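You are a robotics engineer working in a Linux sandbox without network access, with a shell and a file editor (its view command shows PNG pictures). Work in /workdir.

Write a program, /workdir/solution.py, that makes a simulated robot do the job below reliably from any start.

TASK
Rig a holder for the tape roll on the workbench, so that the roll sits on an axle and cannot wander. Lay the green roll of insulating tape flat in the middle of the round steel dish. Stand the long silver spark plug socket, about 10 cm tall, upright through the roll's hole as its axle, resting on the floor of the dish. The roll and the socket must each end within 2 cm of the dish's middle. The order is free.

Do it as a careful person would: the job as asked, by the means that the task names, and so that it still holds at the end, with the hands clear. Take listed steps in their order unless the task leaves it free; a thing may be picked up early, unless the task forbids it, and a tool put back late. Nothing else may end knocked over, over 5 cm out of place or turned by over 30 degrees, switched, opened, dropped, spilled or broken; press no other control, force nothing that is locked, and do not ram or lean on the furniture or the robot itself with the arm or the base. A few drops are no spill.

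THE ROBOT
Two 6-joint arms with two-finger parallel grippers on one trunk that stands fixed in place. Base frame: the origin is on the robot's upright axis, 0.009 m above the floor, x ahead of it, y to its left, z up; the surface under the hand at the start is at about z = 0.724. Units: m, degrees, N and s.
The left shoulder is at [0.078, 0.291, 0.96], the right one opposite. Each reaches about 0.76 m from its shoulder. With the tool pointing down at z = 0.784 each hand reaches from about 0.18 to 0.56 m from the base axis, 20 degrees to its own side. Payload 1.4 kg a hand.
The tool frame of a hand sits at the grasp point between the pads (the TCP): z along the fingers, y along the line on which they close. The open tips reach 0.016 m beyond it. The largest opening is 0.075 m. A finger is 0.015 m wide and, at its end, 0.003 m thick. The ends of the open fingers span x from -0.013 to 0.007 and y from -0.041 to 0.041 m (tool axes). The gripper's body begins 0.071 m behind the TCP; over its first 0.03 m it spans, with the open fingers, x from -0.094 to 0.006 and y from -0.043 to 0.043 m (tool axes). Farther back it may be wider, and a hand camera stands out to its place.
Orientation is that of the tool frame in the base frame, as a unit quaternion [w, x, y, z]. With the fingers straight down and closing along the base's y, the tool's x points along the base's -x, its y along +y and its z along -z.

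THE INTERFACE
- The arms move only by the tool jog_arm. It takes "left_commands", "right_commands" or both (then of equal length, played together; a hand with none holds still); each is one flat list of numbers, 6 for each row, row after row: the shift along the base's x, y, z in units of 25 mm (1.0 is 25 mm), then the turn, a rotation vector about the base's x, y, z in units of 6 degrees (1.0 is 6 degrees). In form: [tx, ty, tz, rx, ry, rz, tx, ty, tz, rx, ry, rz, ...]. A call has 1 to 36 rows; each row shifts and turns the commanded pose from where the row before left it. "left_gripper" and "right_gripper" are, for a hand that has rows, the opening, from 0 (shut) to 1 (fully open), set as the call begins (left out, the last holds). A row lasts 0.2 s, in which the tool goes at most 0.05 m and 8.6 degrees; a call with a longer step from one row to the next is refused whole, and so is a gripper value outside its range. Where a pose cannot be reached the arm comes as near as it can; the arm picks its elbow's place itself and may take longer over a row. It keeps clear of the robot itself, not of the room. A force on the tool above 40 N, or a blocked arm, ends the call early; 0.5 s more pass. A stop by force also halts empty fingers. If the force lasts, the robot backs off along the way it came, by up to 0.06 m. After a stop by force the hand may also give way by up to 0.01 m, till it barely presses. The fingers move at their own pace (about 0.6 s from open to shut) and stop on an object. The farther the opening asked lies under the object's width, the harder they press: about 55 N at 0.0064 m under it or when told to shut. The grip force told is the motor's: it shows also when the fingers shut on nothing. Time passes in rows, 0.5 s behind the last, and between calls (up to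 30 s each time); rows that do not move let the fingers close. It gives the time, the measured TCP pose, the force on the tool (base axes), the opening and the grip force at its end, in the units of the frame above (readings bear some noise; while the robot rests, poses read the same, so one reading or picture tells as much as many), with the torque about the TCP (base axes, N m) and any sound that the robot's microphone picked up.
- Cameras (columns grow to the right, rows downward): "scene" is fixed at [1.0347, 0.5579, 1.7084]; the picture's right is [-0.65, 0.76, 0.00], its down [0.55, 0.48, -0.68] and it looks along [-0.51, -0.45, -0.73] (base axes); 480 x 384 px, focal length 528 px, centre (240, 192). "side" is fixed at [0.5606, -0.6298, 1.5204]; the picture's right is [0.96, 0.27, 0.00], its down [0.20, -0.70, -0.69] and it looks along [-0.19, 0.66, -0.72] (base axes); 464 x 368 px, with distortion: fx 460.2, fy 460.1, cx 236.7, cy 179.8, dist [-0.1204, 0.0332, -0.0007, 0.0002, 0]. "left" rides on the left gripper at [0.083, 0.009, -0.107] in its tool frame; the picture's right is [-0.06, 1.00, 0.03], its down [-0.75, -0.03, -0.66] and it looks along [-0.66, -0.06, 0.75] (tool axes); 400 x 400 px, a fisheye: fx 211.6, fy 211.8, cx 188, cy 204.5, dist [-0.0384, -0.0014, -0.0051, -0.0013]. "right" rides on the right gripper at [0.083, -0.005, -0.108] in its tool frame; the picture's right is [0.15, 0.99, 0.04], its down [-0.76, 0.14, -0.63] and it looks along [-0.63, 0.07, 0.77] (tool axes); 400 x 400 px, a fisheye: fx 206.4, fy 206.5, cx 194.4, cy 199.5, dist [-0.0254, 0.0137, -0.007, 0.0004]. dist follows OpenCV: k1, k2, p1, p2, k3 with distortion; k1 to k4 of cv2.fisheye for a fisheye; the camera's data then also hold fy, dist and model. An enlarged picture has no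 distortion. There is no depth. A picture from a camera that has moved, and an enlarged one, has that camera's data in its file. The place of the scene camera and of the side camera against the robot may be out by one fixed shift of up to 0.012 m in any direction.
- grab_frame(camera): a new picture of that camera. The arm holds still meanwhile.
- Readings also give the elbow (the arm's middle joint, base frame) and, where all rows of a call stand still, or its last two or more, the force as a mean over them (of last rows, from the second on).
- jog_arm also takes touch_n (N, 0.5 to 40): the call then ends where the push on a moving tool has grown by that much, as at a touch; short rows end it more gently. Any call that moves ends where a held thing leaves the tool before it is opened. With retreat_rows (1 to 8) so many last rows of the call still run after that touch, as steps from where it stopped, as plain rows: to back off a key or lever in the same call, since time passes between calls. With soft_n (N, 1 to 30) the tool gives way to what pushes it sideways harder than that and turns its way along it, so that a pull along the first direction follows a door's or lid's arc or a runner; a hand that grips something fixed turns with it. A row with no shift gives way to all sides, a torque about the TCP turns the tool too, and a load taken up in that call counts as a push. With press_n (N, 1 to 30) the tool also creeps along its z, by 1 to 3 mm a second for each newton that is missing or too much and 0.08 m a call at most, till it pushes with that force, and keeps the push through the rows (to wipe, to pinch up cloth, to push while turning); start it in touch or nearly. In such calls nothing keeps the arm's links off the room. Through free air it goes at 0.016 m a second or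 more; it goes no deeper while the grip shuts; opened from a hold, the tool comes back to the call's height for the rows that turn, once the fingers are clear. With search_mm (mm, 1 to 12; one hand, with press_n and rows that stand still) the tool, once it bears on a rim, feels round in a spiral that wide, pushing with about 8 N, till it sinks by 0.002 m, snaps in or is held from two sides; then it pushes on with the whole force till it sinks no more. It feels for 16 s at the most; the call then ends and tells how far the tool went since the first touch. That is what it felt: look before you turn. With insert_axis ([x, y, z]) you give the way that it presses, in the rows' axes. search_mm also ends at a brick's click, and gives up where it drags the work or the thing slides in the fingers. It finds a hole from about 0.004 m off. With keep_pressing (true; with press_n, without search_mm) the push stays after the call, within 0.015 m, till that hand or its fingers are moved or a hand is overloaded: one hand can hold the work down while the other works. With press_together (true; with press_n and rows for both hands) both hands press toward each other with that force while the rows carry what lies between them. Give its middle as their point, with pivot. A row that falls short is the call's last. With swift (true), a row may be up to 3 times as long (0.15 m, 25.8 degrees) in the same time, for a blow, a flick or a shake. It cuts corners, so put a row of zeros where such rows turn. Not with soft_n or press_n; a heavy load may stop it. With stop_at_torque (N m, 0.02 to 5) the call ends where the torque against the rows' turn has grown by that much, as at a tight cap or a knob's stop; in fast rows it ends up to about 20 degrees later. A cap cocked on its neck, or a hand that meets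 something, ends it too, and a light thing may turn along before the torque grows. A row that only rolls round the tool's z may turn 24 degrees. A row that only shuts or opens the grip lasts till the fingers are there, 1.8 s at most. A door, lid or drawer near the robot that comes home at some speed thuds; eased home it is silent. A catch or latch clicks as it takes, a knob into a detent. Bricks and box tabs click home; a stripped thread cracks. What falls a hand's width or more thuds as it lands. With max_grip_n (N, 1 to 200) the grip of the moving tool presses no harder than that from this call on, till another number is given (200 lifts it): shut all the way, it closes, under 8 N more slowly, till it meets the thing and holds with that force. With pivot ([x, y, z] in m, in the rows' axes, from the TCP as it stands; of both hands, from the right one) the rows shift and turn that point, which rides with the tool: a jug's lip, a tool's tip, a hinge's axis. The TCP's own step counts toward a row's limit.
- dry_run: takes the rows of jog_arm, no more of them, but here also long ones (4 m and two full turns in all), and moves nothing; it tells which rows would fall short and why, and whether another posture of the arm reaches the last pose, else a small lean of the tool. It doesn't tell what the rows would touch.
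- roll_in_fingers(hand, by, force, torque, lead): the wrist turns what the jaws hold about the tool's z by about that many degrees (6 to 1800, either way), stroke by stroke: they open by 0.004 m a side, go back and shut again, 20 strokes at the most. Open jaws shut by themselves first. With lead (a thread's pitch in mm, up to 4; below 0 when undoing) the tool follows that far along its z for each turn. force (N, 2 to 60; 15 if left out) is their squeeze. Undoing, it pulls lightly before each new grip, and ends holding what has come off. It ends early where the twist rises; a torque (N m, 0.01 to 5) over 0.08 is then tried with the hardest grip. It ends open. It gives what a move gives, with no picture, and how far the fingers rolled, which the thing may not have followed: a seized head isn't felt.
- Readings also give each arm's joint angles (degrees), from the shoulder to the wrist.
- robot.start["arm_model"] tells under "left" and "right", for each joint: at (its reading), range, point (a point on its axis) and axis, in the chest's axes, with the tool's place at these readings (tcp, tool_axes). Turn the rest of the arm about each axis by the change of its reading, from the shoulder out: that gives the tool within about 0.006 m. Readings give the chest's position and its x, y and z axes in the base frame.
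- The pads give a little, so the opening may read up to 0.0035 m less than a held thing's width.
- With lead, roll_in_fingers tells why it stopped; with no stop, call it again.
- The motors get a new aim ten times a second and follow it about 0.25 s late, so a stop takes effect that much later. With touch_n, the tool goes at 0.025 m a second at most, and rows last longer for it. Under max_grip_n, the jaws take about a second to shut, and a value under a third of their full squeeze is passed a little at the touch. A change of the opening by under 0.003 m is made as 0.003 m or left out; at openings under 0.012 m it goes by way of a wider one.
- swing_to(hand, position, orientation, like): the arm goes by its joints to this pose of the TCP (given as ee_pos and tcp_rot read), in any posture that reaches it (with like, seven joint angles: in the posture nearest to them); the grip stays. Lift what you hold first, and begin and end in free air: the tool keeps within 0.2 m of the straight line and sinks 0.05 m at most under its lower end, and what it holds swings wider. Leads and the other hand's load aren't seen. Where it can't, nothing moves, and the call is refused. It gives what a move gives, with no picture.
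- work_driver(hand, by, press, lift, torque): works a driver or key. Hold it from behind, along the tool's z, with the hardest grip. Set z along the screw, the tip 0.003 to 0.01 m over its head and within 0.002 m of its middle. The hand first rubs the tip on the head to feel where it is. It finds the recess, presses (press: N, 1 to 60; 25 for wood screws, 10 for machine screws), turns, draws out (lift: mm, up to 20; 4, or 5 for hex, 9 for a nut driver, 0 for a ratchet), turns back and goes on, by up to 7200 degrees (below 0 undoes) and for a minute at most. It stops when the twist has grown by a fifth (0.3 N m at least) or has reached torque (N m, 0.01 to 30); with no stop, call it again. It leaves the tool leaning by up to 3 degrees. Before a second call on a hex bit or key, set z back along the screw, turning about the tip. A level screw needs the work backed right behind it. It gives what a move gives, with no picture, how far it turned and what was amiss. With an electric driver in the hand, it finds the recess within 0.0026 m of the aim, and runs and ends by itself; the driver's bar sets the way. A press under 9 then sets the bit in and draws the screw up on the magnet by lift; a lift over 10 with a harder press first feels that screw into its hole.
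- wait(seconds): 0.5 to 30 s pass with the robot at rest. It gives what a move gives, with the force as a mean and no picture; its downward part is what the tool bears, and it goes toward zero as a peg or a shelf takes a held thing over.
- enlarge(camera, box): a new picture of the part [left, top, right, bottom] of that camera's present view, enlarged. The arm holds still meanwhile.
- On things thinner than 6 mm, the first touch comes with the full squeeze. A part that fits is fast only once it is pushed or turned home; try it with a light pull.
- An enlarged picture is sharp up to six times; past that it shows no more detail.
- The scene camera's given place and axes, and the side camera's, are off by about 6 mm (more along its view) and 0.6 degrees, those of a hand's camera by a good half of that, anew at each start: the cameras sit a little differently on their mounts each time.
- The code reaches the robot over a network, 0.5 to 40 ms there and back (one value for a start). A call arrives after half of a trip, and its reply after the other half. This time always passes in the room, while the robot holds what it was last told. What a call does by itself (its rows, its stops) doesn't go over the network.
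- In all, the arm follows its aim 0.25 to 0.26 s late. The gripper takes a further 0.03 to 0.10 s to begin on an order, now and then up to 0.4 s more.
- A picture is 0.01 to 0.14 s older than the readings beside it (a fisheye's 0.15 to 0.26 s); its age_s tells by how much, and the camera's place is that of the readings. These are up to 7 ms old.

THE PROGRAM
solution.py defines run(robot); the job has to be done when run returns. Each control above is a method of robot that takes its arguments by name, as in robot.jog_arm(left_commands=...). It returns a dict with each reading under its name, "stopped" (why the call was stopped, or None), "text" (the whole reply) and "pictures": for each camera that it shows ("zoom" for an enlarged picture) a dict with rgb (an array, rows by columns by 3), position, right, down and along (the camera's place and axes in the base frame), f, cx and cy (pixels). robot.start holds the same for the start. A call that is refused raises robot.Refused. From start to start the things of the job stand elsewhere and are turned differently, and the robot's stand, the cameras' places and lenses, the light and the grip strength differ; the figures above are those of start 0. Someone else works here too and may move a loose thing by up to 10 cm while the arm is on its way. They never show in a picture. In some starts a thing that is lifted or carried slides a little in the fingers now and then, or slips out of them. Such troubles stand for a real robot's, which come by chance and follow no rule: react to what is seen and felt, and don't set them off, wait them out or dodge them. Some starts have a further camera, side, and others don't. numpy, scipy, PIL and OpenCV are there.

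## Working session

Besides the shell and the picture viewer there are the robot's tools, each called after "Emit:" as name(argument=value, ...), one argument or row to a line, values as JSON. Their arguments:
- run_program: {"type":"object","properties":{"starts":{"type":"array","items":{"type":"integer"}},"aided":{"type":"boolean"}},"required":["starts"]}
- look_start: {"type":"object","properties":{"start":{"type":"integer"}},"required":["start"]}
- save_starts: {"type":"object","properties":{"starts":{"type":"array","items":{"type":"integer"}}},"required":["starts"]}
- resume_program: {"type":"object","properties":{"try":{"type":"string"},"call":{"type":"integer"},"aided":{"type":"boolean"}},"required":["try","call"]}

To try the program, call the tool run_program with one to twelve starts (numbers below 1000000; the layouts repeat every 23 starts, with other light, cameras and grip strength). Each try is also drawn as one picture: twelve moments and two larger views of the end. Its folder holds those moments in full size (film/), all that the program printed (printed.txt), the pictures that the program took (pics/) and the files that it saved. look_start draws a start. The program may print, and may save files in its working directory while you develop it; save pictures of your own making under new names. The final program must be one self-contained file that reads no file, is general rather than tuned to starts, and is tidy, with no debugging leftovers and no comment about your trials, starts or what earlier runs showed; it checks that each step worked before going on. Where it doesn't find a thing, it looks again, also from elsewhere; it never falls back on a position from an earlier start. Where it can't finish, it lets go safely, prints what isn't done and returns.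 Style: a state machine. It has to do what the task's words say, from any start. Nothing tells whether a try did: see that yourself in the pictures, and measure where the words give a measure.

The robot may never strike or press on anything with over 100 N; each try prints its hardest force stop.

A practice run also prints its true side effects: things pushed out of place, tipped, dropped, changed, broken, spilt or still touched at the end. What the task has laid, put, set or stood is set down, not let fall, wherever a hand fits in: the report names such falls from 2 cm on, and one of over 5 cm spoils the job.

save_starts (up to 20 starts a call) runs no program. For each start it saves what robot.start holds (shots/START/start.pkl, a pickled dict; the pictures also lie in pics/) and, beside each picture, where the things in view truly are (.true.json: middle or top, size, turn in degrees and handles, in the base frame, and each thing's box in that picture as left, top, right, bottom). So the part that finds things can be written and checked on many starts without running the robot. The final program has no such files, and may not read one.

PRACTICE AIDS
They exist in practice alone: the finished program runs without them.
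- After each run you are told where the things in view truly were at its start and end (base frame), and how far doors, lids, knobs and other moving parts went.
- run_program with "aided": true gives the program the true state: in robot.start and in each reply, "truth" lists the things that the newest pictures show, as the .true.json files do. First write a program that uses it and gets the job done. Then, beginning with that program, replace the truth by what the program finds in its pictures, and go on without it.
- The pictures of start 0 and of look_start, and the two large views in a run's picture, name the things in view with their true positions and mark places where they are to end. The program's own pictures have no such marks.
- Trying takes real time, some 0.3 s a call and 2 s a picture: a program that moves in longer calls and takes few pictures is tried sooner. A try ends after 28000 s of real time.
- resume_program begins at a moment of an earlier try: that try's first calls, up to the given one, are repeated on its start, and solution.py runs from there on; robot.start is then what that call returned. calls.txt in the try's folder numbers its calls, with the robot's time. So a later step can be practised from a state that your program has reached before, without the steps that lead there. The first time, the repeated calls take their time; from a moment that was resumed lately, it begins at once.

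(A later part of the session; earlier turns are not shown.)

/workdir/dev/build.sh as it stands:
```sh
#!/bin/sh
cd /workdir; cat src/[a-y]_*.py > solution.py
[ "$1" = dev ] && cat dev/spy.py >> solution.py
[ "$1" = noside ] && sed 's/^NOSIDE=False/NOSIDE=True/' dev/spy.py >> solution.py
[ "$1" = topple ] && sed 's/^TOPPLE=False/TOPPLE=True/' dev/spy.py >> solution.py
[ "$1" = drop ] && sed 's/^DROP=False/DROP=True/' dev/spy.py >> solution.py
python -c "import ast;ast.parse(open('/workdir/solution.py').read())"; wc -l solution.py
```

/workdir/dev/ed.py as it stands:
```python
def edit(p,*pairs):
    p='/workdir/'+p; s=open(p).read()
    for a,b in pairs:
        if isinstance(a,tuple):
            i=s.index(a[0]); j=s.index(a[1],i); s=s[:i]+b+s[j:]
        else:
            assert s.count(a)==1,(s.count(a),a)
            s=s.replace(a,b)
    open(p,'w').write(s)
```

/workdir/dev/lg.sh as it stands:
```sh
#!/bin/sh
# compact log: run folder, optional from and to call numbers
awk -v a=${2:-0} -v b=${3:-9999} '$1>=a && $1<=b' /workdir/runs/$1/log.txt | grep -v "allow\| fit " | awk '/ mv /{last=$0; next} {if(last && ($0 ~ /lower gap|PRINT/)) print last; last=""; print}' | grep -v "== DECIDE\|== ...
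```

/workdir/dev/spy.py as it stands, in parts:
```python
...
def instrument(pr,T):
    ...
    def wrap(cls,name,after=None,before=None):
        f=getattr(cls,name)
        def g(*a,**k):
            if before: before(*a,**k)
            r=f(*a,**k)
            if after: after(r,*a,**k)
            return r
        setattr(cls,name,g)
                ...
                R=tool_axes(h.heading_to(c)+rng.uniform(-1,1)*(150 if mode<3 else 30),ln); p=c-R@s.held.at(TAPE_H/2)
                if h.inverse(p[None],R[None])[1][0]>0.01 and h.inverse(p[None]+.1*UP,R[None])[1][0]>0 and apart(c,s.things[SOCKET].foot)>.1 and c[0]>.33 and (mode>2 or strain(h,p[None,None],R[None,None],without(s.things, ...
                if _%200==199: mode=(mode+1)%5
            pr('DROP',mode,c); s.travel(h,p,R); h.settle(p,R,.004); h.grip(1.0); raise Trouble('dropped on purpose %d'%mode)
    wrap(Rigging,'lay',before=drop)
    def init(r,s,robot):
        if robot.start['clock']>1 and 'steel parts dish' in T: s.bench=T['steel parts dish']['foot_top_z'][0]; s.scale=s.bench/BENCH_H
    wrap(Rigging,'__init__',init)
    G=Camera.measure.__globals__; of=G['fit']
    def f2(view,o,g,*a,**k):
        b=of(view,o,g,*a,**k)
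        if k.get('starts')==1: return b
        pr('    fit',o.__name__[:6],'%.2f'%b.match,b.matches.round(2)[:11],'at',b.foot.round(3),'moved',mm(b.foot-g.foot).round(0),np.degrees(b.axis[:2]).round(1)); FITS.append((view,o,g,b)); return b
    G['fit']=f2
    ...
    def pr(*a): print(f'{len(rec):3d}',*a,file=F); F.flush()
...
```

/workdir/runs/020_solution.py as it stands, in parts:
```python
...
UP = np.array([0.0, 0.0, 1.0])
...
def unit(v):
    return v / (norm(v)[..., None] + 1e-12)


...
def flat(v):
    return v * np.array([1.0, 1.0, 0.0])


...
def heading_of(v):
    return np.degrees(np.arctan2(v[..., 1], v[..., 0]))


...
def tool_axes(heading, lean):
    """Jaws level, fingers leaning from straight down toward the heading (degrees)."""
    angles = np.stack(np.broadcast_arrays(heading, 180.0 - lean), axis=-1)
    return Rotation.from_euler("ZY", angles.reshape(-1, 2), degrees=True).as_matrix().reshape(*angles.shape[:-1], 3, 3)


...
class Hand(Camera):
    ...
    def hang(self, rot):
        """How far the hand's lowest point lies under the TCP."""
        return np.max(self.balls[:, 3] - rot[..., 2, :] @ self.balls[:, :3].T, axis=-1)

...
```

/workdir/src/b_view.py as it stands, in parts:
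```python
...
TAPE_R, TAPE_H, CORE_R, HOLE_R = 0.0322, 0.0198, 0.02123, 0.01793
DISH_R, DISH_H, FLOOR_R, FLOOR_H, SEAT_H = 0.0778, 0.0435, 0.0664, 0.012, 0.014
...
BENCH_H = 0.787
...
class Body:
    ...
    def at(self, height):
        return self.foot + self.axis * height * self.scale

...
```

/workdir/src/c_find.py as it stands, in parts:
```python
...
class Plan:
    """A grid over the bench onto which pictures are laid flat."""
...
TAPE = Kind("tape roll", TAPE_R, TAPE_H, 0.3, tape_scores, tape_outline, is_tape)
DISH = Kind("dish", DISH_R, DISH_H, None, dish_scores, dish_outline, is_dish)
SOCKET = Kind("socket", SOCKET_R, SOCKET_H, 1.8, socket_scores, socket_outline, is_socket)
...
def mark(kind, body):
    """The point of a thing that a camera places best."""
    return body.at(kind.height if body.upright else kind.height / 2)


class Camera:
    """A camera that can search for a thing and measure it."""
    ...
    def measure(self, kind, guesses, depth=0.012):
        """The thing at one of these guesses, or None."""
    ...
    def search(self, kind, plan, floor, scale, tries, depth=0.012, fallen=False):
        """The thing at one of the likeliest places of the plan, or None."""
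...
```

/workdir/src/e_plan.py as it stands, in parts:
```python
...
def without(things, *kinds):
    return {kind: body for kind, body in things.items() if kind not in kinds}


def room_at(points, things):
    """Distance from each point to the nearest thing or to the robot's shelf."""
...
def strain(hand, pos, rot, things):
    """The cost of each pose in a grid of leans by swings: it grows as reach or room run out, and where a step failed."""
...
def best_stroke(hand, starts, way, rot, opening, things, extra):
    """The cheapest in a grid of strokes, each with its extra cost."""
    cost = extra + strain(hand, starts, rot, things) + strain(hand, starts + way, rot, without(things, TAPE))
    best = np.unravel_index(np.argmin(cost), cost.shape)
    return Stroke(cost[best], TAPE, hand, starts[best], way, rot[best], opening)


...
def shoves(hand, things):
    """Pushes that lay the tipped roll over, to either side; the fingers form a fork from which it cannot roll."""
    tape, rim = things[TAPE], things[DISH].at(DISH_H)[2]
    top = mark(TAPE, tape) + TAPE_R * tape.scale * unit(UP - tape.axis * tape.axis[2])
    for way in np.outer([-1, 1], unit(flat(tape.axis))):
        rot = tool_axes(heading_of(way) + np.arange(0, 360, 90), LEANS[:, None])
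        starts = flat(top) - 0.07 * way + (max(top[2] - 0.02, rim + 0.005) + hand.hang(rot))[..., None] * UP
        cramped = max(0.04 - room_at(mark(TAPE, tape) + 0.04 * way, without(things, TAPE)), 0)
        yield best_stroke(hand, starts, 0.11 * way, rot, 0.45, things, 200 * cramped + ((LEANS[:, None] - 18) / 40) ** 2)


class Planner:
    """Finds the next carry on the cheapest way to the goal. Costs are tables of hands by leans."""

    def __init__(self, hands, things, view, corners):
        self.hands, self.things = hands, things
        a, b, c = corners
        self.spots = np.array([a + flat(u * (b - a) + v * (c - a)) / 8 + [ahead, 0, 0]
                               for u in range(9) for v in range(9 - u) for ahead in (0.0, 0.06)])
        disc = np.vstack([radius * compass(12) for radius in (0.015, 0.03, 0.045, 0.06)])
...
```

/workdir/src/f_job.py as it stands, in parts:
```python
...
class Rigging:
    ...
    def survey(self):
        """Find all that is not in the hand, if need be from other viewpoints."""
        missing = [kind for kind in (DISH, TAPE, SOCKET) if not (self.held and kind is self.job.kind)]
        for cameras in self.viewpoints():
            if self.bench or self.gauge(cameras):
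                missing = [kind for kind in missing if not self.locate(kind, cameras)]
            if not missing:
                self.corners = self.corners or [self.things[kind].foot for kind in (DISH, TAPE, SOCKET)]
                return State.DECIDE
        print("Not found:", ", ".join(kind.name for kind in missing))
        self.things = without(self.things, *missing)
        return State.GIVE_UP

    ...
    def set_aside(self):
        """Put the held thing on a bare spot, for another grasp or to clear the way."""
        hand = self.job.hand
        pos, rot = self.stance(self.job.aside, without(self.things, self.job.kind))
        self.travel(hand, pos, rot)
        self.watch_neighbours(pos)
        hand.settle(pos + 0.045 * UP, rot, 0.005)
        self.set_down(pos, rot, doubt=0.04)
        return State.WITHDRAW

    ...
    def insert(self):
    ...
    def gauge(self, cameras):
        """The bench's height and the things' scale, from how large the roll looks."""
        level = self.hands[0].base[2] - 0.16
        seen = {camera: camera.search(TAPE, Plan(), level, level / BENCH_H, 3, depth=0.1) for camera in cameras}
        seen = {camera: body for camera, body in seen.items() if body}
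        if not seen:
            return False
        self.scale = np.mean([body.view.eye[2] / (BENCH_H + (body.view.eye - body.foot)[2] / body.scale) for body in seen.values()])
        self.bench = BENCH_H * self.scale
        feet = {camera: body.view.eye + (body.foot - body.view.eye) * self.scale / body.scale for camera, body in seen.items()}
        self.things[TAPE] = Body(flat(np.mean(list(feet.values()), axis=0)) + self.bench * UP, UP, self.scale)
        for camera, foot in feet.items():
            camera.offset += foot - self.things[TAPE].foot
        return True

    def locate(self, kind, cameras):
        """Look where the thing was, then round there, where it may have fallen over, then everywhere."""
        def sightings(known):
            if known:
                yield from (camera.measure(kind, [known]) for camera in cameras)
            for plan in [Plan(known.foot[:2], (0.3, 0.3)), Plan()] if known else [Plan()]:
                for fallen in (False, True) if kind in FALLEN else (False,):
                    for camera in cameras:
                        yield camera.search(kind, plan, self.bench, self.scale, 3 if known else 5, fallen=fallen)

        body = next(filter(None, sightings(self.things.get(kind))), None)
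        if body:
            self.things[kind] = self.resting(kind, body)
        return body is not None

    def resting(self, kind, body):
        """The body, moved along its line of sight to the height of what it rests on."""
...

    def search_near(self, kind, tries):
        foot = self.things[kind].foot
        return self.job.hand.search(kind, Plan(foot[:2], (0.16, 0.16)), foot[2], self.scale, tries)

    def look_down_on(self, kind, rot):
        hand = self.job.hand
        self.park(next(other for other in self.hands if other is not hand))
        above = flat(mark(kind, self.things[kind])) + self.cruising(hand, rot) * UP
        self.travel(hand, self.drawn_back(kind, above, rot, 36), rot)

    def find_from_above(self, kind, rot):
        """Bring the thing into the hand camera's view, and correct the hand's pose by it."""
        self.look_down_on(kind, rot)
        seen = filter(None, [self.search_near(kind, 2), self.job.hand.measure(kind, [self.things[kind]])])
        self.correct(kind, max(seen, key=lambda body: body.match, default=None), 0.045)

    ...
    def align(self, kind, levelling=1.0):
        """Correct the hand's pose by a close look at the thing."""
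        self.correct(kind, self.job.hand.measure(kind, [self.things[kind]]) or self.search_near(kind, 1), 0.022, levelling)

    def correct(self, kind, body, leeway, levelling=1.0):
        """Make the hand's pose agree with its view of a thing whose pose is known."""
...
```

Emit:
resume_program(
  try="022_start31",
  call=40,
  aided=true,
)

```text
start 31: the program ran to its end; ended at 901 s after 712 calls; force stops 0; side effects: socket tipped; insulating tape doesn't lie flat; insulating tape was let fall 3 cm into its place; picture: runs/027_start31/film.png
truly, at the start (base frame, m): insulating tape middle [0.503, 0.251, 0.802], turned -163.0 degrees; steel parts dish middle [0.519, 0.466, 0.814], turned 100.0 degrees; spark plug socket middle [0.402, 0.373, 0.842], turned 38.0 degrees; new spark plug middle [0.528, -0.343, 0.805], turned -36.0 degrees; spark plug carton middle [0.533, -0.336, 0.802], turned -126.0 degrees; wire brush middle [0.493, -0.412, 0.811], turned -86.0 degrees; ratchet middle [0.468, -0.086, 0.809], turned -98.0 degrees; new air filter middle [0.588, -0.432, 0.802], turned -96.0 degrees; extension bar middle [0.573, -0.136, 0.801], turned -76.0 degrees; funnel middle [0.691, -0.254, 0.86], turned -116.0 degrees; socket middle [0.557, -0.013, 0.806], turned -50.0 degrees; spare jack stand release lever middle [0.726, -0.451, 0.976], turned to -0.0 degrees (shut 0.0, open 48.0); spare jack stand middle [0.767, -0.469, 0.921], turned -82.0 degrees; spare jack stand post middle [0.765, -0.469, 1.004], slid to -0.0 (shut 0.0, open 0.139)
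truly, at the end (base frame, m): insulating tape middle [0.535, 0.372, 0.824], turned 74.0 degrees; steel parts dish middle [0.519, 0.466, 0.814], turned 100.0 degrees; spark plug socket middle [0.392, 0.301, 0.805], turned 2.0 degrees; wire brush middle [0.493, -0.412, 0.811], turned -86.0 degrees; new spark plug middle [0.528, -0.343, 0.805], turned -36.0 degrees; spark plug carton middle [0.533, -0.336, 0.802], turned -126.0 degrees; new air filter middle [0.588, -0.432, 0.802], turned -96.0 degrees
truly, parts that move: spare jack stand release lever turns from 0 (shut) to 48 (open) degrees: -0 at the start, -0 to -0 on the way, -0 at the end; spare jack stand post slides from 0 (shut) to 139 (open) mm: -0 at the start, -0 to -0 on the way, -0 at the end
Not done: the roll is not laid in the middle of the dish; the socket is not stood through it there
```

```bash
cd /workdir && for s in 025_start27 027_start31; do echo "--- $s"; dev/lg.sh $s | grep "SURVEY\|PRINT\|job\|DROP\|things\|lower\|mv" | sed 's/the held thing left.*/LEFT/' | head -26 | cut -c1-200; done; grep -c "job" runs/027_start31/log.txt
```

```text
--- 025_start27
  0 == SURVEY i[0.374, 0.132, 0.837]t62 s[0.456, 0.184, 0.825]t0 s[0.517, -0.036, 0.854]t0
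 18  things {'dish': array([0.47 , 0.201, 0.803]), 'tape roll': (array([0.397, 0.152, 0.832]), array([-0.82, -0.34,  0.46])), 'socket': array([ 0.532, -0.02 ,  0.803])} 1.0203303684879288
 18  job 0.8 stroke left [0.4673 0.1807 0.8678] [-0.1017 -0.042   0.    ]
 34       mv l [0.467 0.181 0.867] lean 22 [ 0.3 -0.1 -0.6] [ 0.1  0.2 -0.2] [-1.1, 0.1, 2.3] 0.0336
 34   lower gap -1.6 i[0.374, 0.132, 0.837]t62 s[0.456, 0.184, 0.825]t0 s[0.517, -0.036, 0.854]t0
 38 == SURVEY i[0.322, 0.098, 0.813]t179 s[0.455, 0.183, 0.825]t0 s[0.517, -0.036, 0.854]t0
 44  things {'dish': array([0.469, 0.201, 0.803]), 'tape roll': array([0.341, 0.116, 0.803]), 'socket': array([ 0.532, -0.02 ,  0.803])} 1.0203303684879288
 45  job 0.04 tape roll left None
 63       mv l [0.338 0.117 0.819] lean 22 [ 0.2 -0.2  1.5] [ 0.1 -0.1 -0. ] [-0.8, 0.7, 1.8] 0.0749
 63   lower gap 0.5 i[0.322, 0.098, 0.813]t179 s[0.455, 0.183, 0.825]t0 s[0.517, -0.036, 0.854]t0
 85       mv l [0.465 0.202 0.829] lean 22 [ 1.3 -0.   6.6] [ 0.  -0.3  0. ] [-0.2, -0.6, 9.8] 0.0648
 85   lower gap 21.9 i[0.453, 0.182, 0.828]t180 s[0.455, 0.183, 0.825]t0 s[0.517, -0.036, 0.854]t0
 88 == SURVEY i[0.453, 0.182, 0.828]t180 s[0.455, 0.183, 0.825]t0 s[0.517, -0.036, 0.854]t0
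 91  things {'dish': array([0.469, 0.201, 0.803]), 'tape roll': array([0.467, 0.2  , 0.817]), 'socket': array([ 0.532, -0.02 ,  0.803])} 1.0203303684879288
 92  job 0.07 socket left None
 98       mv l [ 0.53  -0.018  0.964] lean 42 [ 3.  -3.1 -0.6] [-0.3 -0.7 -0.1] [3.7, -4.2, 0.8] 0.0745
100 PRINT PICK: the dish is not where it was
101 == SURVEY i[0.453, 0.182, 0.828]t180 s[0.455, 0.183, 0.825]t0 s[0.517, -0.036, 0.854]t0
104  things {'dish': array([0.469, 0.201, 0.803]), 'tape roll': array([0.467, 0.2  , 0.817]), 'socket': array([ 0.532, -0.02 ,  0.803])} 1.0203303684879288
105  job 0.15 socket left None
111       mv l [ 0.529 -0.019  0.964] lean 44 [-2.1 -0.5 -4.8] [-0.3  0.4 -0.1] [-2.4, 2.0, -1.8] 0.0745
120 PRINT PICK: the tape roll is not where it was
121 == SURVEY i[0.453, 0.182, 0.828]t180 s[0.455, 0.183, 0.825]t0 s[0.517, -0.036, 0.854]t0
125  things {'dish': array([0.469, 0.201, 0.803]), 'tape roll': array([0.451, 0.193, 0.817]), 'socket': array([ 0.532, -0.02 ,  0.803])} 1.0203303684879288
126  job 0.2 socket left None
145       mv l [ 0.531 -0.018  0.882] lean 44 [0.1 0.2 1.5] [-0.1  0.   0.2] [0.7, -0.7, 2.0] 0.0745
--- 027_start31
  0 == SURVEY i[0.535, 0.372, 0.824]t64 s[0.519, 0.466, 0.814]t0 s[0.402, 0.373, 0.842]t0
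 19  things {'dish': array([0.514, 0.448, 0.792]), 'tape roll': (array([0.527, 0.365, 0.821]), array([ 0.23, -0.87,  0.44])), 'socket': array([0.398, 0.357, 0.792])} 1.0063532401524777
 19  job 1.31 stroke left [0.5079 0.4375 0.8733] [ 0.0279 -0.1064  0.    ]
 34       mv l [0.508 0.438 0.872] lean 58 [0.8 0.1 0.1] [-0.  -0.2  0. ] [-0.1, 0.2, 2.2] 0.0336
 34   lower gap -0.9 i[0.535, 0.372, 0.824]t64 s[0.519, 0.466, 0.814]t0 s[0.402, 0.373, 0.842]t0
 38 == SURVEY i[0.535, 0.372, 0.824]t64 s[0.519, 0.466, 0.814]t0 s[0.392, 0.301, 0.805]t90
 56  things {'dish': array([0.514, 0.448, 0.792]), 'tape roll': (array([0.527, 0.365, 0.821]), array([ 0.23, -0.87,  0.44])), 'socket': (array([0.391, 0.343, 0.806]), array([ 0., -1.,  0.]))} 1.006353
 56  job 1.34 stroke left [0.5076 0.4375 0.8683] [ 0.0283 -0.1063  0.    ]
 70       mv l [0.508 0.437 0.869] lean 56 [ 0.1 -0.5  0. ] [ 0. -0.  0.] [0.8, 1.0, 1.4] 0.0331
 70   lower gap 0.4 i[0.535, 0.372, 0.824]t64 s[0.519, 0.466, 0.814]t0 s[0.392, 0.301, 0.805]t90
 74 == SURVEY i[0.535, 0.372, 0.824]t64 s[0.519, 0.466, 0.814]t0 s[0.392, 0.301, 0.805]t90
 77  things {'dish': array([0.514, 0.448, 0.792]), 'tape roll': (array([0.527, 0.365, 0.821]), array([ 0.23, -0.87,  0.44])), 'socket': (array([0.388, 0.336, 0.806]), array([ 0.01, -1.  ,  0.  ]))} 1.
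 77  job 1.34 stroke left [0.5076 0.4374 0.8683] [ 0.0283 -0.1063  0.    ]
 92       mv l [0.508 0.437 0.867] lean 56 [-0.4 -0.2 -0.8] [ 0.4 -0.3 -0.2] [-0.3, 0.1, 2.3] 0.035
 92   lower gap -1.8 i[0.535, 0.372, 0.824]t64 s[0.519, 0.466, 0.814]t0 s[0.392, 0.301, 0.805]t90
 96 == SURVEY i[0.535, 0.372, 0.824]t64 s[0.519, 0.466, 0.814]t0 s[0.392, 0.301, 0.805]t90
 99  things {'dish': array([0.514, 0.448, 0.792]), 'tape roll': (array([0.527, 0.365, 0.821]), array([ 0.23, -0.87,  0.44])), 'socket': (array([0.388, 0.336, 0.806]), array([ 0.01, -1.  ,  0.  ]))} 1.
 99  job 1.34 stroke left [0.5075 0.4374 0.8683] [ 0.0285 -0.1062  0.    ]
114       mv l [0.507 0.437 0.867] lean 56 [0.2 0.  0.1] [-0.2 -0.   0.2] [2.0, 0.9, 1.8] 0.035
114   lower gap -0.9 i[0.535, 0.372, 0.824]t64 s[0.519, 0.466, 0.814]t0 s[0.392, 0.301, 0.805]t90
118 == SURVEY i[0.535, 0.372, 0.824]t64 s[0.519, 0.466, 0.814]t0 s[0.392, 0.301, 0.805]t90
121  things {'dish': array([0.514, 0.448, 0.792]), 'tape roll': (array([0.527, 0.365, 0.821]), array([ 0.23, -0.87,  0.44])), 'socket': (array([0.388, 0.336, 0.806]), array([ 0.01, -1.  ,  0.  ]))} 1.
121  job 1.34 stroke left [0.5075 0.4375 0.8683] [ 0.0284 -0.1063  0.    ]
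136       mv l [0.508 0.437 0.868] lean 56 [-1.   0.2 -0.3] [ 0.  0. -0.] [-3.9, -1.2, 3.0] 0.035
136   lower gap -1.0 i[0.535, 0.372, 0.824]t64 s[0.519, 0.466, 0.814]t0 s[0.392, 0.301, 0.805]t90
140 == SURVEY i[0.535, 0.372, 0.824]t64 s[0.519, 0.466, 0.814]t0 s[0.392, 0.301, 0.805]t90
30
```

```bash
cd /workdir && python - <<'E'
import sys; sys.path.insert(0,'dev')
from ed import edit
edit('src/e_plan.py',
("    cost = extra + strain(hand, starts, rot, things) + strain(hand, starts + way, rot, without(things, TAPE))\n",
"""    onward = [strain(hand, starts + part * way, rot, without(things, TAPE)) for part in (0.25, 0.5, 0.75, 1)]
    cost = extra + strain(hand, starts, rot, things) + np.max(onward, axis=0)
"""),
(("    tape, rim = things[TAPE]","class Planner"),'''    tape, rim, leans = things[TAPE], things[DISH].at(DISH_H)[2], np.arange(0.0, 51, 2)[:, None]
    top = mark(TAPE, tape) + TAPE_R * tape.scale * unit(UP - tape.axis * tape.axis[2])
    for way in np.outer([-1, 1], unit(flat(tape.axis))):
        rot = tool_axes(heading_of(way) + np.arange(0, 360, 90), leans)
        starts = flat(top) - 0.07 * way + (max(top[2] - 0.02, rim + 0.005) + hand.hang(rot))[..., None] * UP
        cramped = max(0.04 - room_at(mark(TAPE, tape) + 0.04 * way, without(things, TAPE)), 0)
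        yield best_stroke(hand, starts, 0.11 * way, rot, 0.45, things, 200 * cramped + ((leans - 18) / 40) ** 2)


'''))
edit('src/f_job.py',
("                self.corners = self.corners or [self.things[kind].foot for kind in (DISH, TAPE, SOCKET)]\n",
"""                if not self.corners:
                    self.corners = [self.things[kind].foot for kind in (DISH, TAPE, SOCKET)]
                    self.tie_cameras()
"""),
(("        seen = {camera: camera.search(TAPE","    def locate("),'''        seen = list(filter(None, (camera.search(TAPE, Plan(), level, level / BENCH_H, 3, depth=0.1) for camera in cameras)))
        if seen:
            self.scale = np.mean([body.view.eye[2] / (BENCH_H + (body.view.eye - body.foot)[2] / body.scale) for body in seen])
            self.bench = BENCH_H * self.scale
            self.things[TAPE] = self.resting(TAPE, seen[0])
        return bool(seen)

    def tie_cameras(self):
        """Make the further fixed camera agree with the first on a thing that both see."""
        for camera in self.cameras[1:]:
            for kind in (DISH, TAPE):
                ours, theirs = (self.search_near(kind, 1, viewer) for viewer in (self.cameras[0], camera))
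                if ours and theirs:
                    camera.offset = self.resting(kind, theirs).foot - self.resting(kind, ours).foot
                    break

'''),
('''    def search_near(self, kind, tries):
        foot = self.things[kind].foot
        return self.job.hand.search(''','''    def search_near(self, kind, tries, camera):
        foot = self.things[kind].foot
        return camera.search('''),
('''        self.look_down_on(kind, rot)
        seen = filter(None, [self.search_near(kind, 2), self.job.hand.measure(kind, [self.things[kind]])])''','''        hand = self.job.hand
        self.look_down_on(kind, rot)
        seen = filter(None, [self.search_near(kind, 2, hand), hand.measure(kind, [self.things[kind]])])'''),
('''        self.correct(kind, self.job.hand.measure(kind, [self.things[kind]]) or self.search_near(kind, 1), 0.022, levelling)''',
'''        hand = self.job.hand
        self.correct(kind, hand.measure(kind, [self.things[kind]]) or self.search_near(kind, 1, hand), 0.022, levelling)'''))
edit('dev/spy.py',("    G=Camera.measure","""    wrap(Rigging,'tie_cameras',lambda r,s:pr(' tie',[mm(c.offset) for c in s.cameras]))
    G=Camera.measure"""))
E
sh dev/build.sh dev
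```

```text
1510 solution.py
```

Emit:
resume_program(
  try="022_start31",
  call=40,
  aided=true,
)

```text
start 31: the program ran to its end; ended at 161 s after 147 calls; force stops 0; side effects: none; picture: runs/028_start31/film.png
truly, at the start (base frame, m): insulating tape middle [0.503, 0.251, 0.802], turned -163.0 degrees; steel parts dish middle [0.519, 0.466, 0.814], turned 100.0 degrees; spark plug socket middle [0.402, 0.373, 0.842], turned 38.0 degrees; new spark plug middle [0.528, -0.343, 0.805], turned -36.0 degrees; spark plug carton middle [0.533, -0.336, 0.802], turned -126.0 degrees; wire brush middle [0.493, -0.412, 0.811], turned -86.0 degrees; ratchet middle [0.468, -0.086, 0.809], turned -98.0 degrees; new air filter middle [0.588, -0.432, 0.802], turned -96.0 degrees; extension bar middle [0.573, -0.136, 0.801], turned -76.0 degrees; funnel middle [0.691, -0.254, 0.86], turned -116.0 degrees; socket middle [0.557, -0.013, 0.806], turned -50.0 degrees; spare jack stand release lever middle [0.726, -0.451, 0.976], turned to -0.0 degrees (shut 0.0, open 48.0); spare jack stand middle [0.767, -0.469, 0.921], turned -82.0 degrees; spare jack stand post middle [0.765, -0.469, 1.004], slid to -0.0 (shut 0.0, open 0.139)
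truly, at the end (base frame, m): insulating tape middle [0.519, 0.467, 0.816], turned -103.0 degrees; steel parts dish middle [0.519, 0.466, 0.814], turned 100.0 degrees; spark plug socket middle [0.52, 0.467, 0.857], turned 46.0 degrees; wire brush middle [0.493, -0.412, 0.811], turned -86.0 degrees; new spark plug middle [0.528, -0.343, 0.805], turned -36.0 degrees; spark plug carton middle [0.533, -0.336, 0.802], turned -126.0 degrees; new air filter middle [0.588, -0.432, 0.802], turned -96.0 degrees
truly, parts that move: spare jack stand release lever turns from 0 (shut) to 48 (open) degrees: -0 at the start, -0 to -0 on the way, -0 at the end; spare jack stand post slides from 0 (shut) to 139 (open) mm: -0 at the start, -0 to -0 on the way, -0 at the end
Done: the roll lies in the middle of the dish and the socket stands through it.
```

```bash
cd /workdir && sh dev/build.sh topple; grep tie runs/028_start31/log.txt
```

```text
1510 solution.py
 23  tie [array([0., 0., 0.]), array([ 2.1, 10.4,  0. ])]
```

Emit:
run_program(
  starts=[32,37,39,42,44,45],
  aided=true,
)

```text
start 32: the program ran to its end; ended at 323 s after 233 calls; force stops 0; side effects: socket tipped; picture: runs/029_start32/film.png
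truly, at the start (base frame, m): insulating tape middle [0.391, -0.116, 0.788], turned 135.0 degrees; steel parts dish middle [0.686, 0.07, 0.8], turned 177.0 degrees; spark plug socket middle [0.475, 0.048, 0.828], turned -102.0 degrees; ratchet middle [0.314, -0.452, 0.794], turned -92.0 degrees; socket middle [0.397, -0.469, 0.793], turned -176.0 degrees; extension bar middle [0.222, -0.599, 0.788], turned 176.0 degrees; new spark plug middle [0.151, -0.677, 0.791], turned -84.0 degrees; spark plug carton middle [0.159, -0.676, 0.787], turned -174.0 degrees; funnel middle [0.253, -0.784, 0.84], turned -97.0 degrees; wire brush middle [0.048, -0.69, 0.798], turned -135.0 degrees; new air filter middle [0.093, -0.773, 0.788], turned -145.0 degrees; motor oil bottle middle [0.372, -0.857, 0.893], turned -147.0 degrees
truly, at the end (base frame, m): insulating tape middle [0.689, 0.071, 0.802], turned 173.0 degrees; steel parts dish middle [0.686, 0.07, 0.8], turned 177.0 degrees; spark plug socket middle [0.388, -0.11, 0.791], turned 47.0 degrees; ratchet middle [0.314, -0.452, 0.794], turned -92.0 degrees; socket middle [0.397, -0.469, 0.793], turned -176.0 degrees; extension bar middle [0.222, -0.599, 0.788], turned 176.0 degrees; new spark plug middle [0.151, -0.677, 0.791], turned -84.0 degrees; spark plug carton middle [0.159, -0.676, 0.787], turned -174.0 degrees; funnel middle [0.253, -0.784, 0.84], turned -97.0 degrees; lid middle [0.372, -0.857, 1.0], turned -147.0 degrees; motor oil bottle middle [0.372, -0.857, 0.893], turned -147.0 degrees; wire brush middle [0.048, -0.69, 0.798], turned -135.0 degrees; new air filter middle [0.093, -0.773, 0.788], turned -145.0 degrees; spare jack stand release lever middle [0.168, -0.887, 0.958], turned to -0.0 degrees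 (shut 0.0, open 48.0)
truly, parts that move: spare jack stand release lever turns from 0 (shut) to 48 (open) degrees: -0 at the start, -0 to -0 on the way, -0 at the end; spare jack stand post slides from 0 (shut) to 136 (open) mm: -0 at the start, -0 to -0 on the way, -0 at the end
PICK: toppled on purpose
PICK: the right arm has stopped short
PICK: the right arm has stopped short
WITHDRAW: the right arm has stopped short
PICK: the right arm has stopped short
WITHDRAW: the right arm has stopped short
PICK: the right arm has stopped short
WITHDRAW: the right arm has stopped short
PICK: the right arm has stopped short
WITHDRAW: the right arm has stopped short
PICK: the right arm has stopped short
WITHDRAW: the right arm has stopped short
PICK: the right arm has stopped short
WITHDRAW: the right arm has stopped short
PICK: the right arm has stopped short
WITHDRAW: the right arm has stopped short
PICK: the right arm has stopped short
WITHDRAW: the right arm has stopped short
PICK: the right arm has stopped short
WITHDRAW: the right arm has stopped short
Not done: the socket is not stood through it there

start 37: the program ran to its end; ended at 292 s after 267 calls; force stops 0; side effects: none; picture: runs/029_start37/film.png
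truly, at the start (base frame, m): insulating tape middle [0.523, -0.206, 0.714], turned -142.0 degrees; steel parts dish middle [0.552, 0.167, 0.724], turned 87.0 degrees; spark plug socket middle [0.503, -0.017, 0.75], turned 154.0 degrees; ratchet middle [0.287, -0.396, 0.721], turned -159.0 degrees; extension bar middle [0.383, -0.507, 0.713], turned -177.0 degrees; socket middle [0.422, -0.365, 0.718], turned -158.0 degrees; new spark plug middle [0.296, -0.622, 0.717], turned -34.0 degrees; wire brush middle [0.177, -0.576, 0.724], turned -119.0 degrees; spark plug carton middle [0.3, -0.615, 0.714], turned -124.0 degrees; lid middle [0.487, -0.693, 0.906], turned -132.0 degrees; funnel middle [0.425, -0.606, 0.762], turned -112.0 degrees; spare jack stand release lever middle [0.293, -0.773, 0.868], turned to -0.0 degrees (shut 0.0, open 48.0); spare jack stand post middle [0.31, -0.807, 0.892], slid to -0.0 (shut 0.0, open 0.123); motor oil bottle middle [0.487, -0.693, 0.809], turned -132.0 degrees; new air filter middle [0.202, -0.709, 0.714], turned -114.0 degrees; spare jack stand middle [0.311, -0.808, 0.819], turned -120.0 degrees
truly, at the end (base frame, m): insulating tape middle [0.556, 0.168, 0.727], turned -110.0 degrees; steel parts dish middle [0.553, 0.167, 0.724], turned 87.0 degrees; spark plug socket middle [0.558, 0.166, 0.763], turned 6.0 degrees; ratchet middle [0.287, -0.396, 0.721], turned -159.0 degrees; extension bar middle [0.383, -0.507, 0.713], turned -177.0 degrees; socket middle [0.422, -0.365, 0.718], turned -158.0 degrees; new spark plug middle [0.296, -0.622, 0.717], turned -34.0 degrees; spark plug carton middle [0.3, -0.615, 0.714], turned -124.0 degrees; funnel middle [0.425, -0.606, 0.762], turned -112.0 degrees; wire brush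 middle [0.177, -0.576, 0.724], turned -119.0 degrees; lid middle [0.487, -0.693, 0.906], turned -132.0 degrees; spare jack stand release lever middle [0.293, -0.773, 0.868], turned to -0.0 degrees (shut 0.0, open 48.0); motor oil bottle middle [0.487, -0.693, 0.809], turned -132.0 degrees; new air filter middle [0.202, -0.709, 0.714], turned -114.0 degrees; spare jack stand post middle [0.31, -0.807, 0.892], slid to -0.0 (shut 0.0, open 0.123); spare jack stand middle [0.311, -0.808, 0.819], turned -120.0 degrees
truly, parts that move: spare jack stand release lever turns from 0 (shut) to 48 (open) degrees: -0 at the start, -0 to -0 on the way, -0 at the end; spare jack stand post slides from 0 (shut) to 123 (open) mm: -0 at the start, -0 to -0 on the way, -0 at the end; red mower front right wheel turns from 0 (shut) to 360 (open) degrees: -0 at the start, -0 to -0 on the way, -0 at the end
PICK: toppled on purpose
PICK: stopped in row 5 (right hand): the held thing left the tool; the commanded pose is now the measured one
Done: the roll lies in the middle of the dish and the socket stands through it.

start 39: the program ran to its end; ended at 726 s after 637 calls; force stops 0; side effects: socket tipped; picture: runs/029_start39/film.png
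truly, at the start (base frame, m): insulating tape middle [0.502, -0.232, 0.752], turned -147.0 degrees; steel parts dish middle [0.517, 0.195, 0.763], turned -61.0 degrees; spark plug socket middle [0.38, 0.028, 0.789], turned 2.0 degrees; ratchet middle [0.525, -0.501, 0.758], turned -92.0 degrees; socket middle [0.634, -0.426, 0.756], turned -44.0 degrees
truly, at the end (base frame, m): insulating tape middle [0.53, 0.206, 0.765], turned -96.0 degrees; steel parts dish middle [0.517, 0.195, 0.763], turned -61.0 degrees; spark plug socket middle [0.475, 0.107, 0.755], turned -153.0 degrees; ratchet middle [0.525, -0.501, 0.758], turned -92.0 degrees; socket middle [0.634, -0.426, 0.756], turned -44.0 degrees
truly, parts that move: jack stand release lever turns from 0 (shut) to 48 (open) degrees: -0 at the start, -0 to -0 on the way, -0 at the end; jack stand post slides from 0 (shut) to 127 (open) mm: 25.1 at the start, 25.1 to 25.1 on the way, 25.1 at the end
PICK: toppled on purpose
SET_ASIDE: stopped in row 1 (left hand): the held thing left the tool; the commanded pose is now the measured one
PICK: stopped in row 6 (right hand): the held thing left the tool; the commanded pose is now the measured one
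PICK: stopped in row 6 (right hand): the held thing left the tool; the commanded pose is now the measured one
PICK: stopped in row 7 (right hand): the held thing left the tool; the commanded pose is now the measured one
SET_ASIDE: stopped in row 28 (right hand): the held thing left the tool; the commanded pose is now the measured one
PICK: the fingers did not get down round the socket
PICK: the fingers did not get down round the socket
PICK: the fingers did not get down round the socket
PICK: the fingers did not get down round the socket
PICK: the fingers did not get down round the socket
PICK: the fingers did not get down round the socket
PICK: the fingers did not get down round the socket
PICK: the fingers did not get down round the socket
PICK: the fingers did not get down round the socket
PICK: the fingers did not get down round the socket
PICK: the fingers did not get down round the socket
PICK: the fingers did not get down round the socket
PICK: the fingers did not get down round the socket
PICK: the fingers did not get down round the socket
Not done: the roll is not laid in the middle of the dish; the socket is not stood through it there

start 42: the program ran to its end; ended at 428 s after 282 calls; force stops 0; side effects: socket tipped; picture: runs/029_start42/film.png
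truly, at the start (base frame, m): insulating tape middle [0.736, -0.28, 0.797], turned 141.0 degrees; steel parts dish middle [0.598, 0.136, 0.809], turned 88.0 degrees; spark plug socket middle [0.533, -0.179, 0.837], turned -91.0 degrees
truly, at the end (base frame, m): insulating tape middle [0.602, 0.139, 0.812], turned 156.0 degrees; steel parts dish middle [0.598, 0.136, 0.809], turned 88.0 degrees; spark plug socket middle [0.577, -0.138, 0.8], turned 121.0 degrees
PICK: toppled on purpose
PICK: the right arm has stopped short
SET_ASIDE: the right arm has stopped short
SET_ASIDE: the right arm has stopped short
SET_ASIDE: the right arm has stopped short
SET_ASIDE: the right arm has stopped short
SET_ASIDE: the right arm has stopped short
SET_ASIDE: the right arm has stopped short
SET_ASIDE: the right arm has stopped short
SET_ASIDE: the right arm has stopped short
SET_ASIDE: the right arm has stopped short
SET_ASIDE: the right arm has stopped short
SET_ASIDE: the right arm has stopped short
SET_ASIDE: the right arm has stopped short
SET_ASIDE: the right arm has stopped short
SET_ASIDE: the right arm has stopped short
SET_ASIDE: the right arm has stopped short
SET_ASIDE: the right arm has stopped short
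SET_ASIDE: the right arm has stopped short
SET_ASIDE: the right arm has stopped short
WITHDRAW: the right arm has stopped short
Not done: the socket is not stood through it there

start 44: the program ran to its end; ended at 177 s after 185 calls; force stops 0; side effects: none; picture: runs/029_start44/film.png
truly, at the start (base frame, m): insulating tape middle [0.288, 0.221, 0.788], turned -162.0 degrees; steel parts dish middle [0.525, 0.578, 0.799], turned 51.0 degrees; spark plug socket middle [0.291, 0.312, 0.827], turned 83.0 degrees; wire brush middle [0.477, -0.401, 0.797], turned -81.0 degrees; new spark plug middle [0.602, -0.277, 0.791], turned 5.0 degrees; spark plug carton middle [0.601, -0.268, 0.787], turned -85.0 degrees; new air filter middle [0.623, -0.391, 0.788], turned 70.0 degrees; extension bar middle [0.581, -0.16, 0.787], turned -132.0 degrees; funnel middle [0.735, -0.265, 0.842], turned -31.0 degrees; ratchet middle [0.549, -0.009, 0.794], turned -36.0 degrees; spare jack stand release lever middle [0.756, -0.386, 0.957], turned to -0.0 degrees (shut 0.0, open 48.0); socket middle [0.571, 0.038, 0.792], turned -26.0 degrees; spare jack stand middle [0.797, -0.399, 0.904], turned -77.0 degrees; spare jack stand post middle [0.795, -0.4, 0.985], slid to -0.0 (shut 0.0, open 0.135)
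truly, at the end (base frame, m): insulating tape middle [0.525, 0.58, 0.802], turned 164.0 degrees; steel parts dish middle [0.525, 0.578, 0.799], turned 51.0 degrees; spark plug socket middle [0.526, 0.578, 0.842], turned 6.0 degrees; wire brush middle [0.477, -0.401, 0.797], turned -81.0 degrees; new air filter middle [0.623, -0.391, 0.788], turned 70.0 degrees; new spark plug middle [0.602, -0.277, 0.791], turned 5.0 degrees; spark plug carton middle [0.601, -0.268, 0.787], turned -85.0 degrees
truly, parts that move: spare jack stand release lever turns from 0 (shut) to 48 (open) degrees: -0 at the start, -0 to -0 on the way, -0 at the end; spare jack stand post slides from 0 (shut) to 135 (open) mm: -0 at the start, -0 to -0 on the way, -0 at the end; jack stand release lever turns from 0 (shut) to 48 (open) degrees: -0 at the start, -0 to -0 on the way, -0 at the end; jack stand post slides from 0 (shut) to 135 (open) mm: 26.7 at the start, 26.7 to 26.7 on the way, 26.7 at the end
PICK: toppled on purpose
Done: the roll lies in the middle of the dish and the socket stands through it.

start 45: the program ran to its end; ended at 244 s after 189 calls; force stops 0; side effects: socket tipped; picture: runs/029_start45/film.png
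truly, at the start (base frame, m): insulating tape middle [0.411, -0.159, 0.732], turned 154.0 degrees; steel parts dish middle [0.621, 0.133, 0.743], turned -145.0 degrees; spark plug socket middle [0.525, -0.018, 0.769], turned -73.0 degrees; socket middle [0.348, -0.402, 0.736], turned -130.0 degrees; ratchet middle [0.251, -0.381, 0.739], turned -103.0 degrees; extension bar middle [0.279, -0.525, 0.732], turned 174.0 degrees
truly, at the end (base frame, m): insulating tape middle [0.628, 0.132, 0.745], turned -136.0 degrees; steel parts dish middle [0.621, 0.133, 0.743], turned -145.0 degrees; spark plug socket middle [0.414, -0.155, 0.735], turned -179.0 degrees
truly, parts that move: spare jack stand release lever turns from 0 (shut) to 48 (open) degrees: -0 at the start, -0 to -0 on the way, -0 at the end; spare jack stand post slides from 0 (shut) to 127 (open) mm: -0 at the start, -0 to -0 on the way, -0 at the end
PICK: the tape roll is not where it was
PICK: toppled on purpose
PICK: the right arm has stopped short
WITHDRAW: the right arm has stopped short
WITHDRAW: the right arm has stopped short
WITHDRAW: the right arm has stopped short
WITHDRAW: the right arm has stopped short
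WITHDRAW: the right arm has stopped short
WITHDRAW: the right arm has stopped short
WITHDRAW: the right arm has stopped short
WITHDRAW: the right arm has stopped short
WITHDRAW: the right arm has stopped short
WITHDRAW: the right arm has stopped short
WITHDRAW: the right arm has stopped short
WITHDRAW: the right arm has stopped short
WITHDRAW: the right arm has stopped short
WITHDRAW: the right arm has stopped short
WITHDRAW: the right arm has stopped short
WITHDRAW: the right arm has stopped short
WITHDRAW: the right arm has stopped short
WITHDRAW: the right arm has stopped short
Not done: the socket is not stood through it there
```

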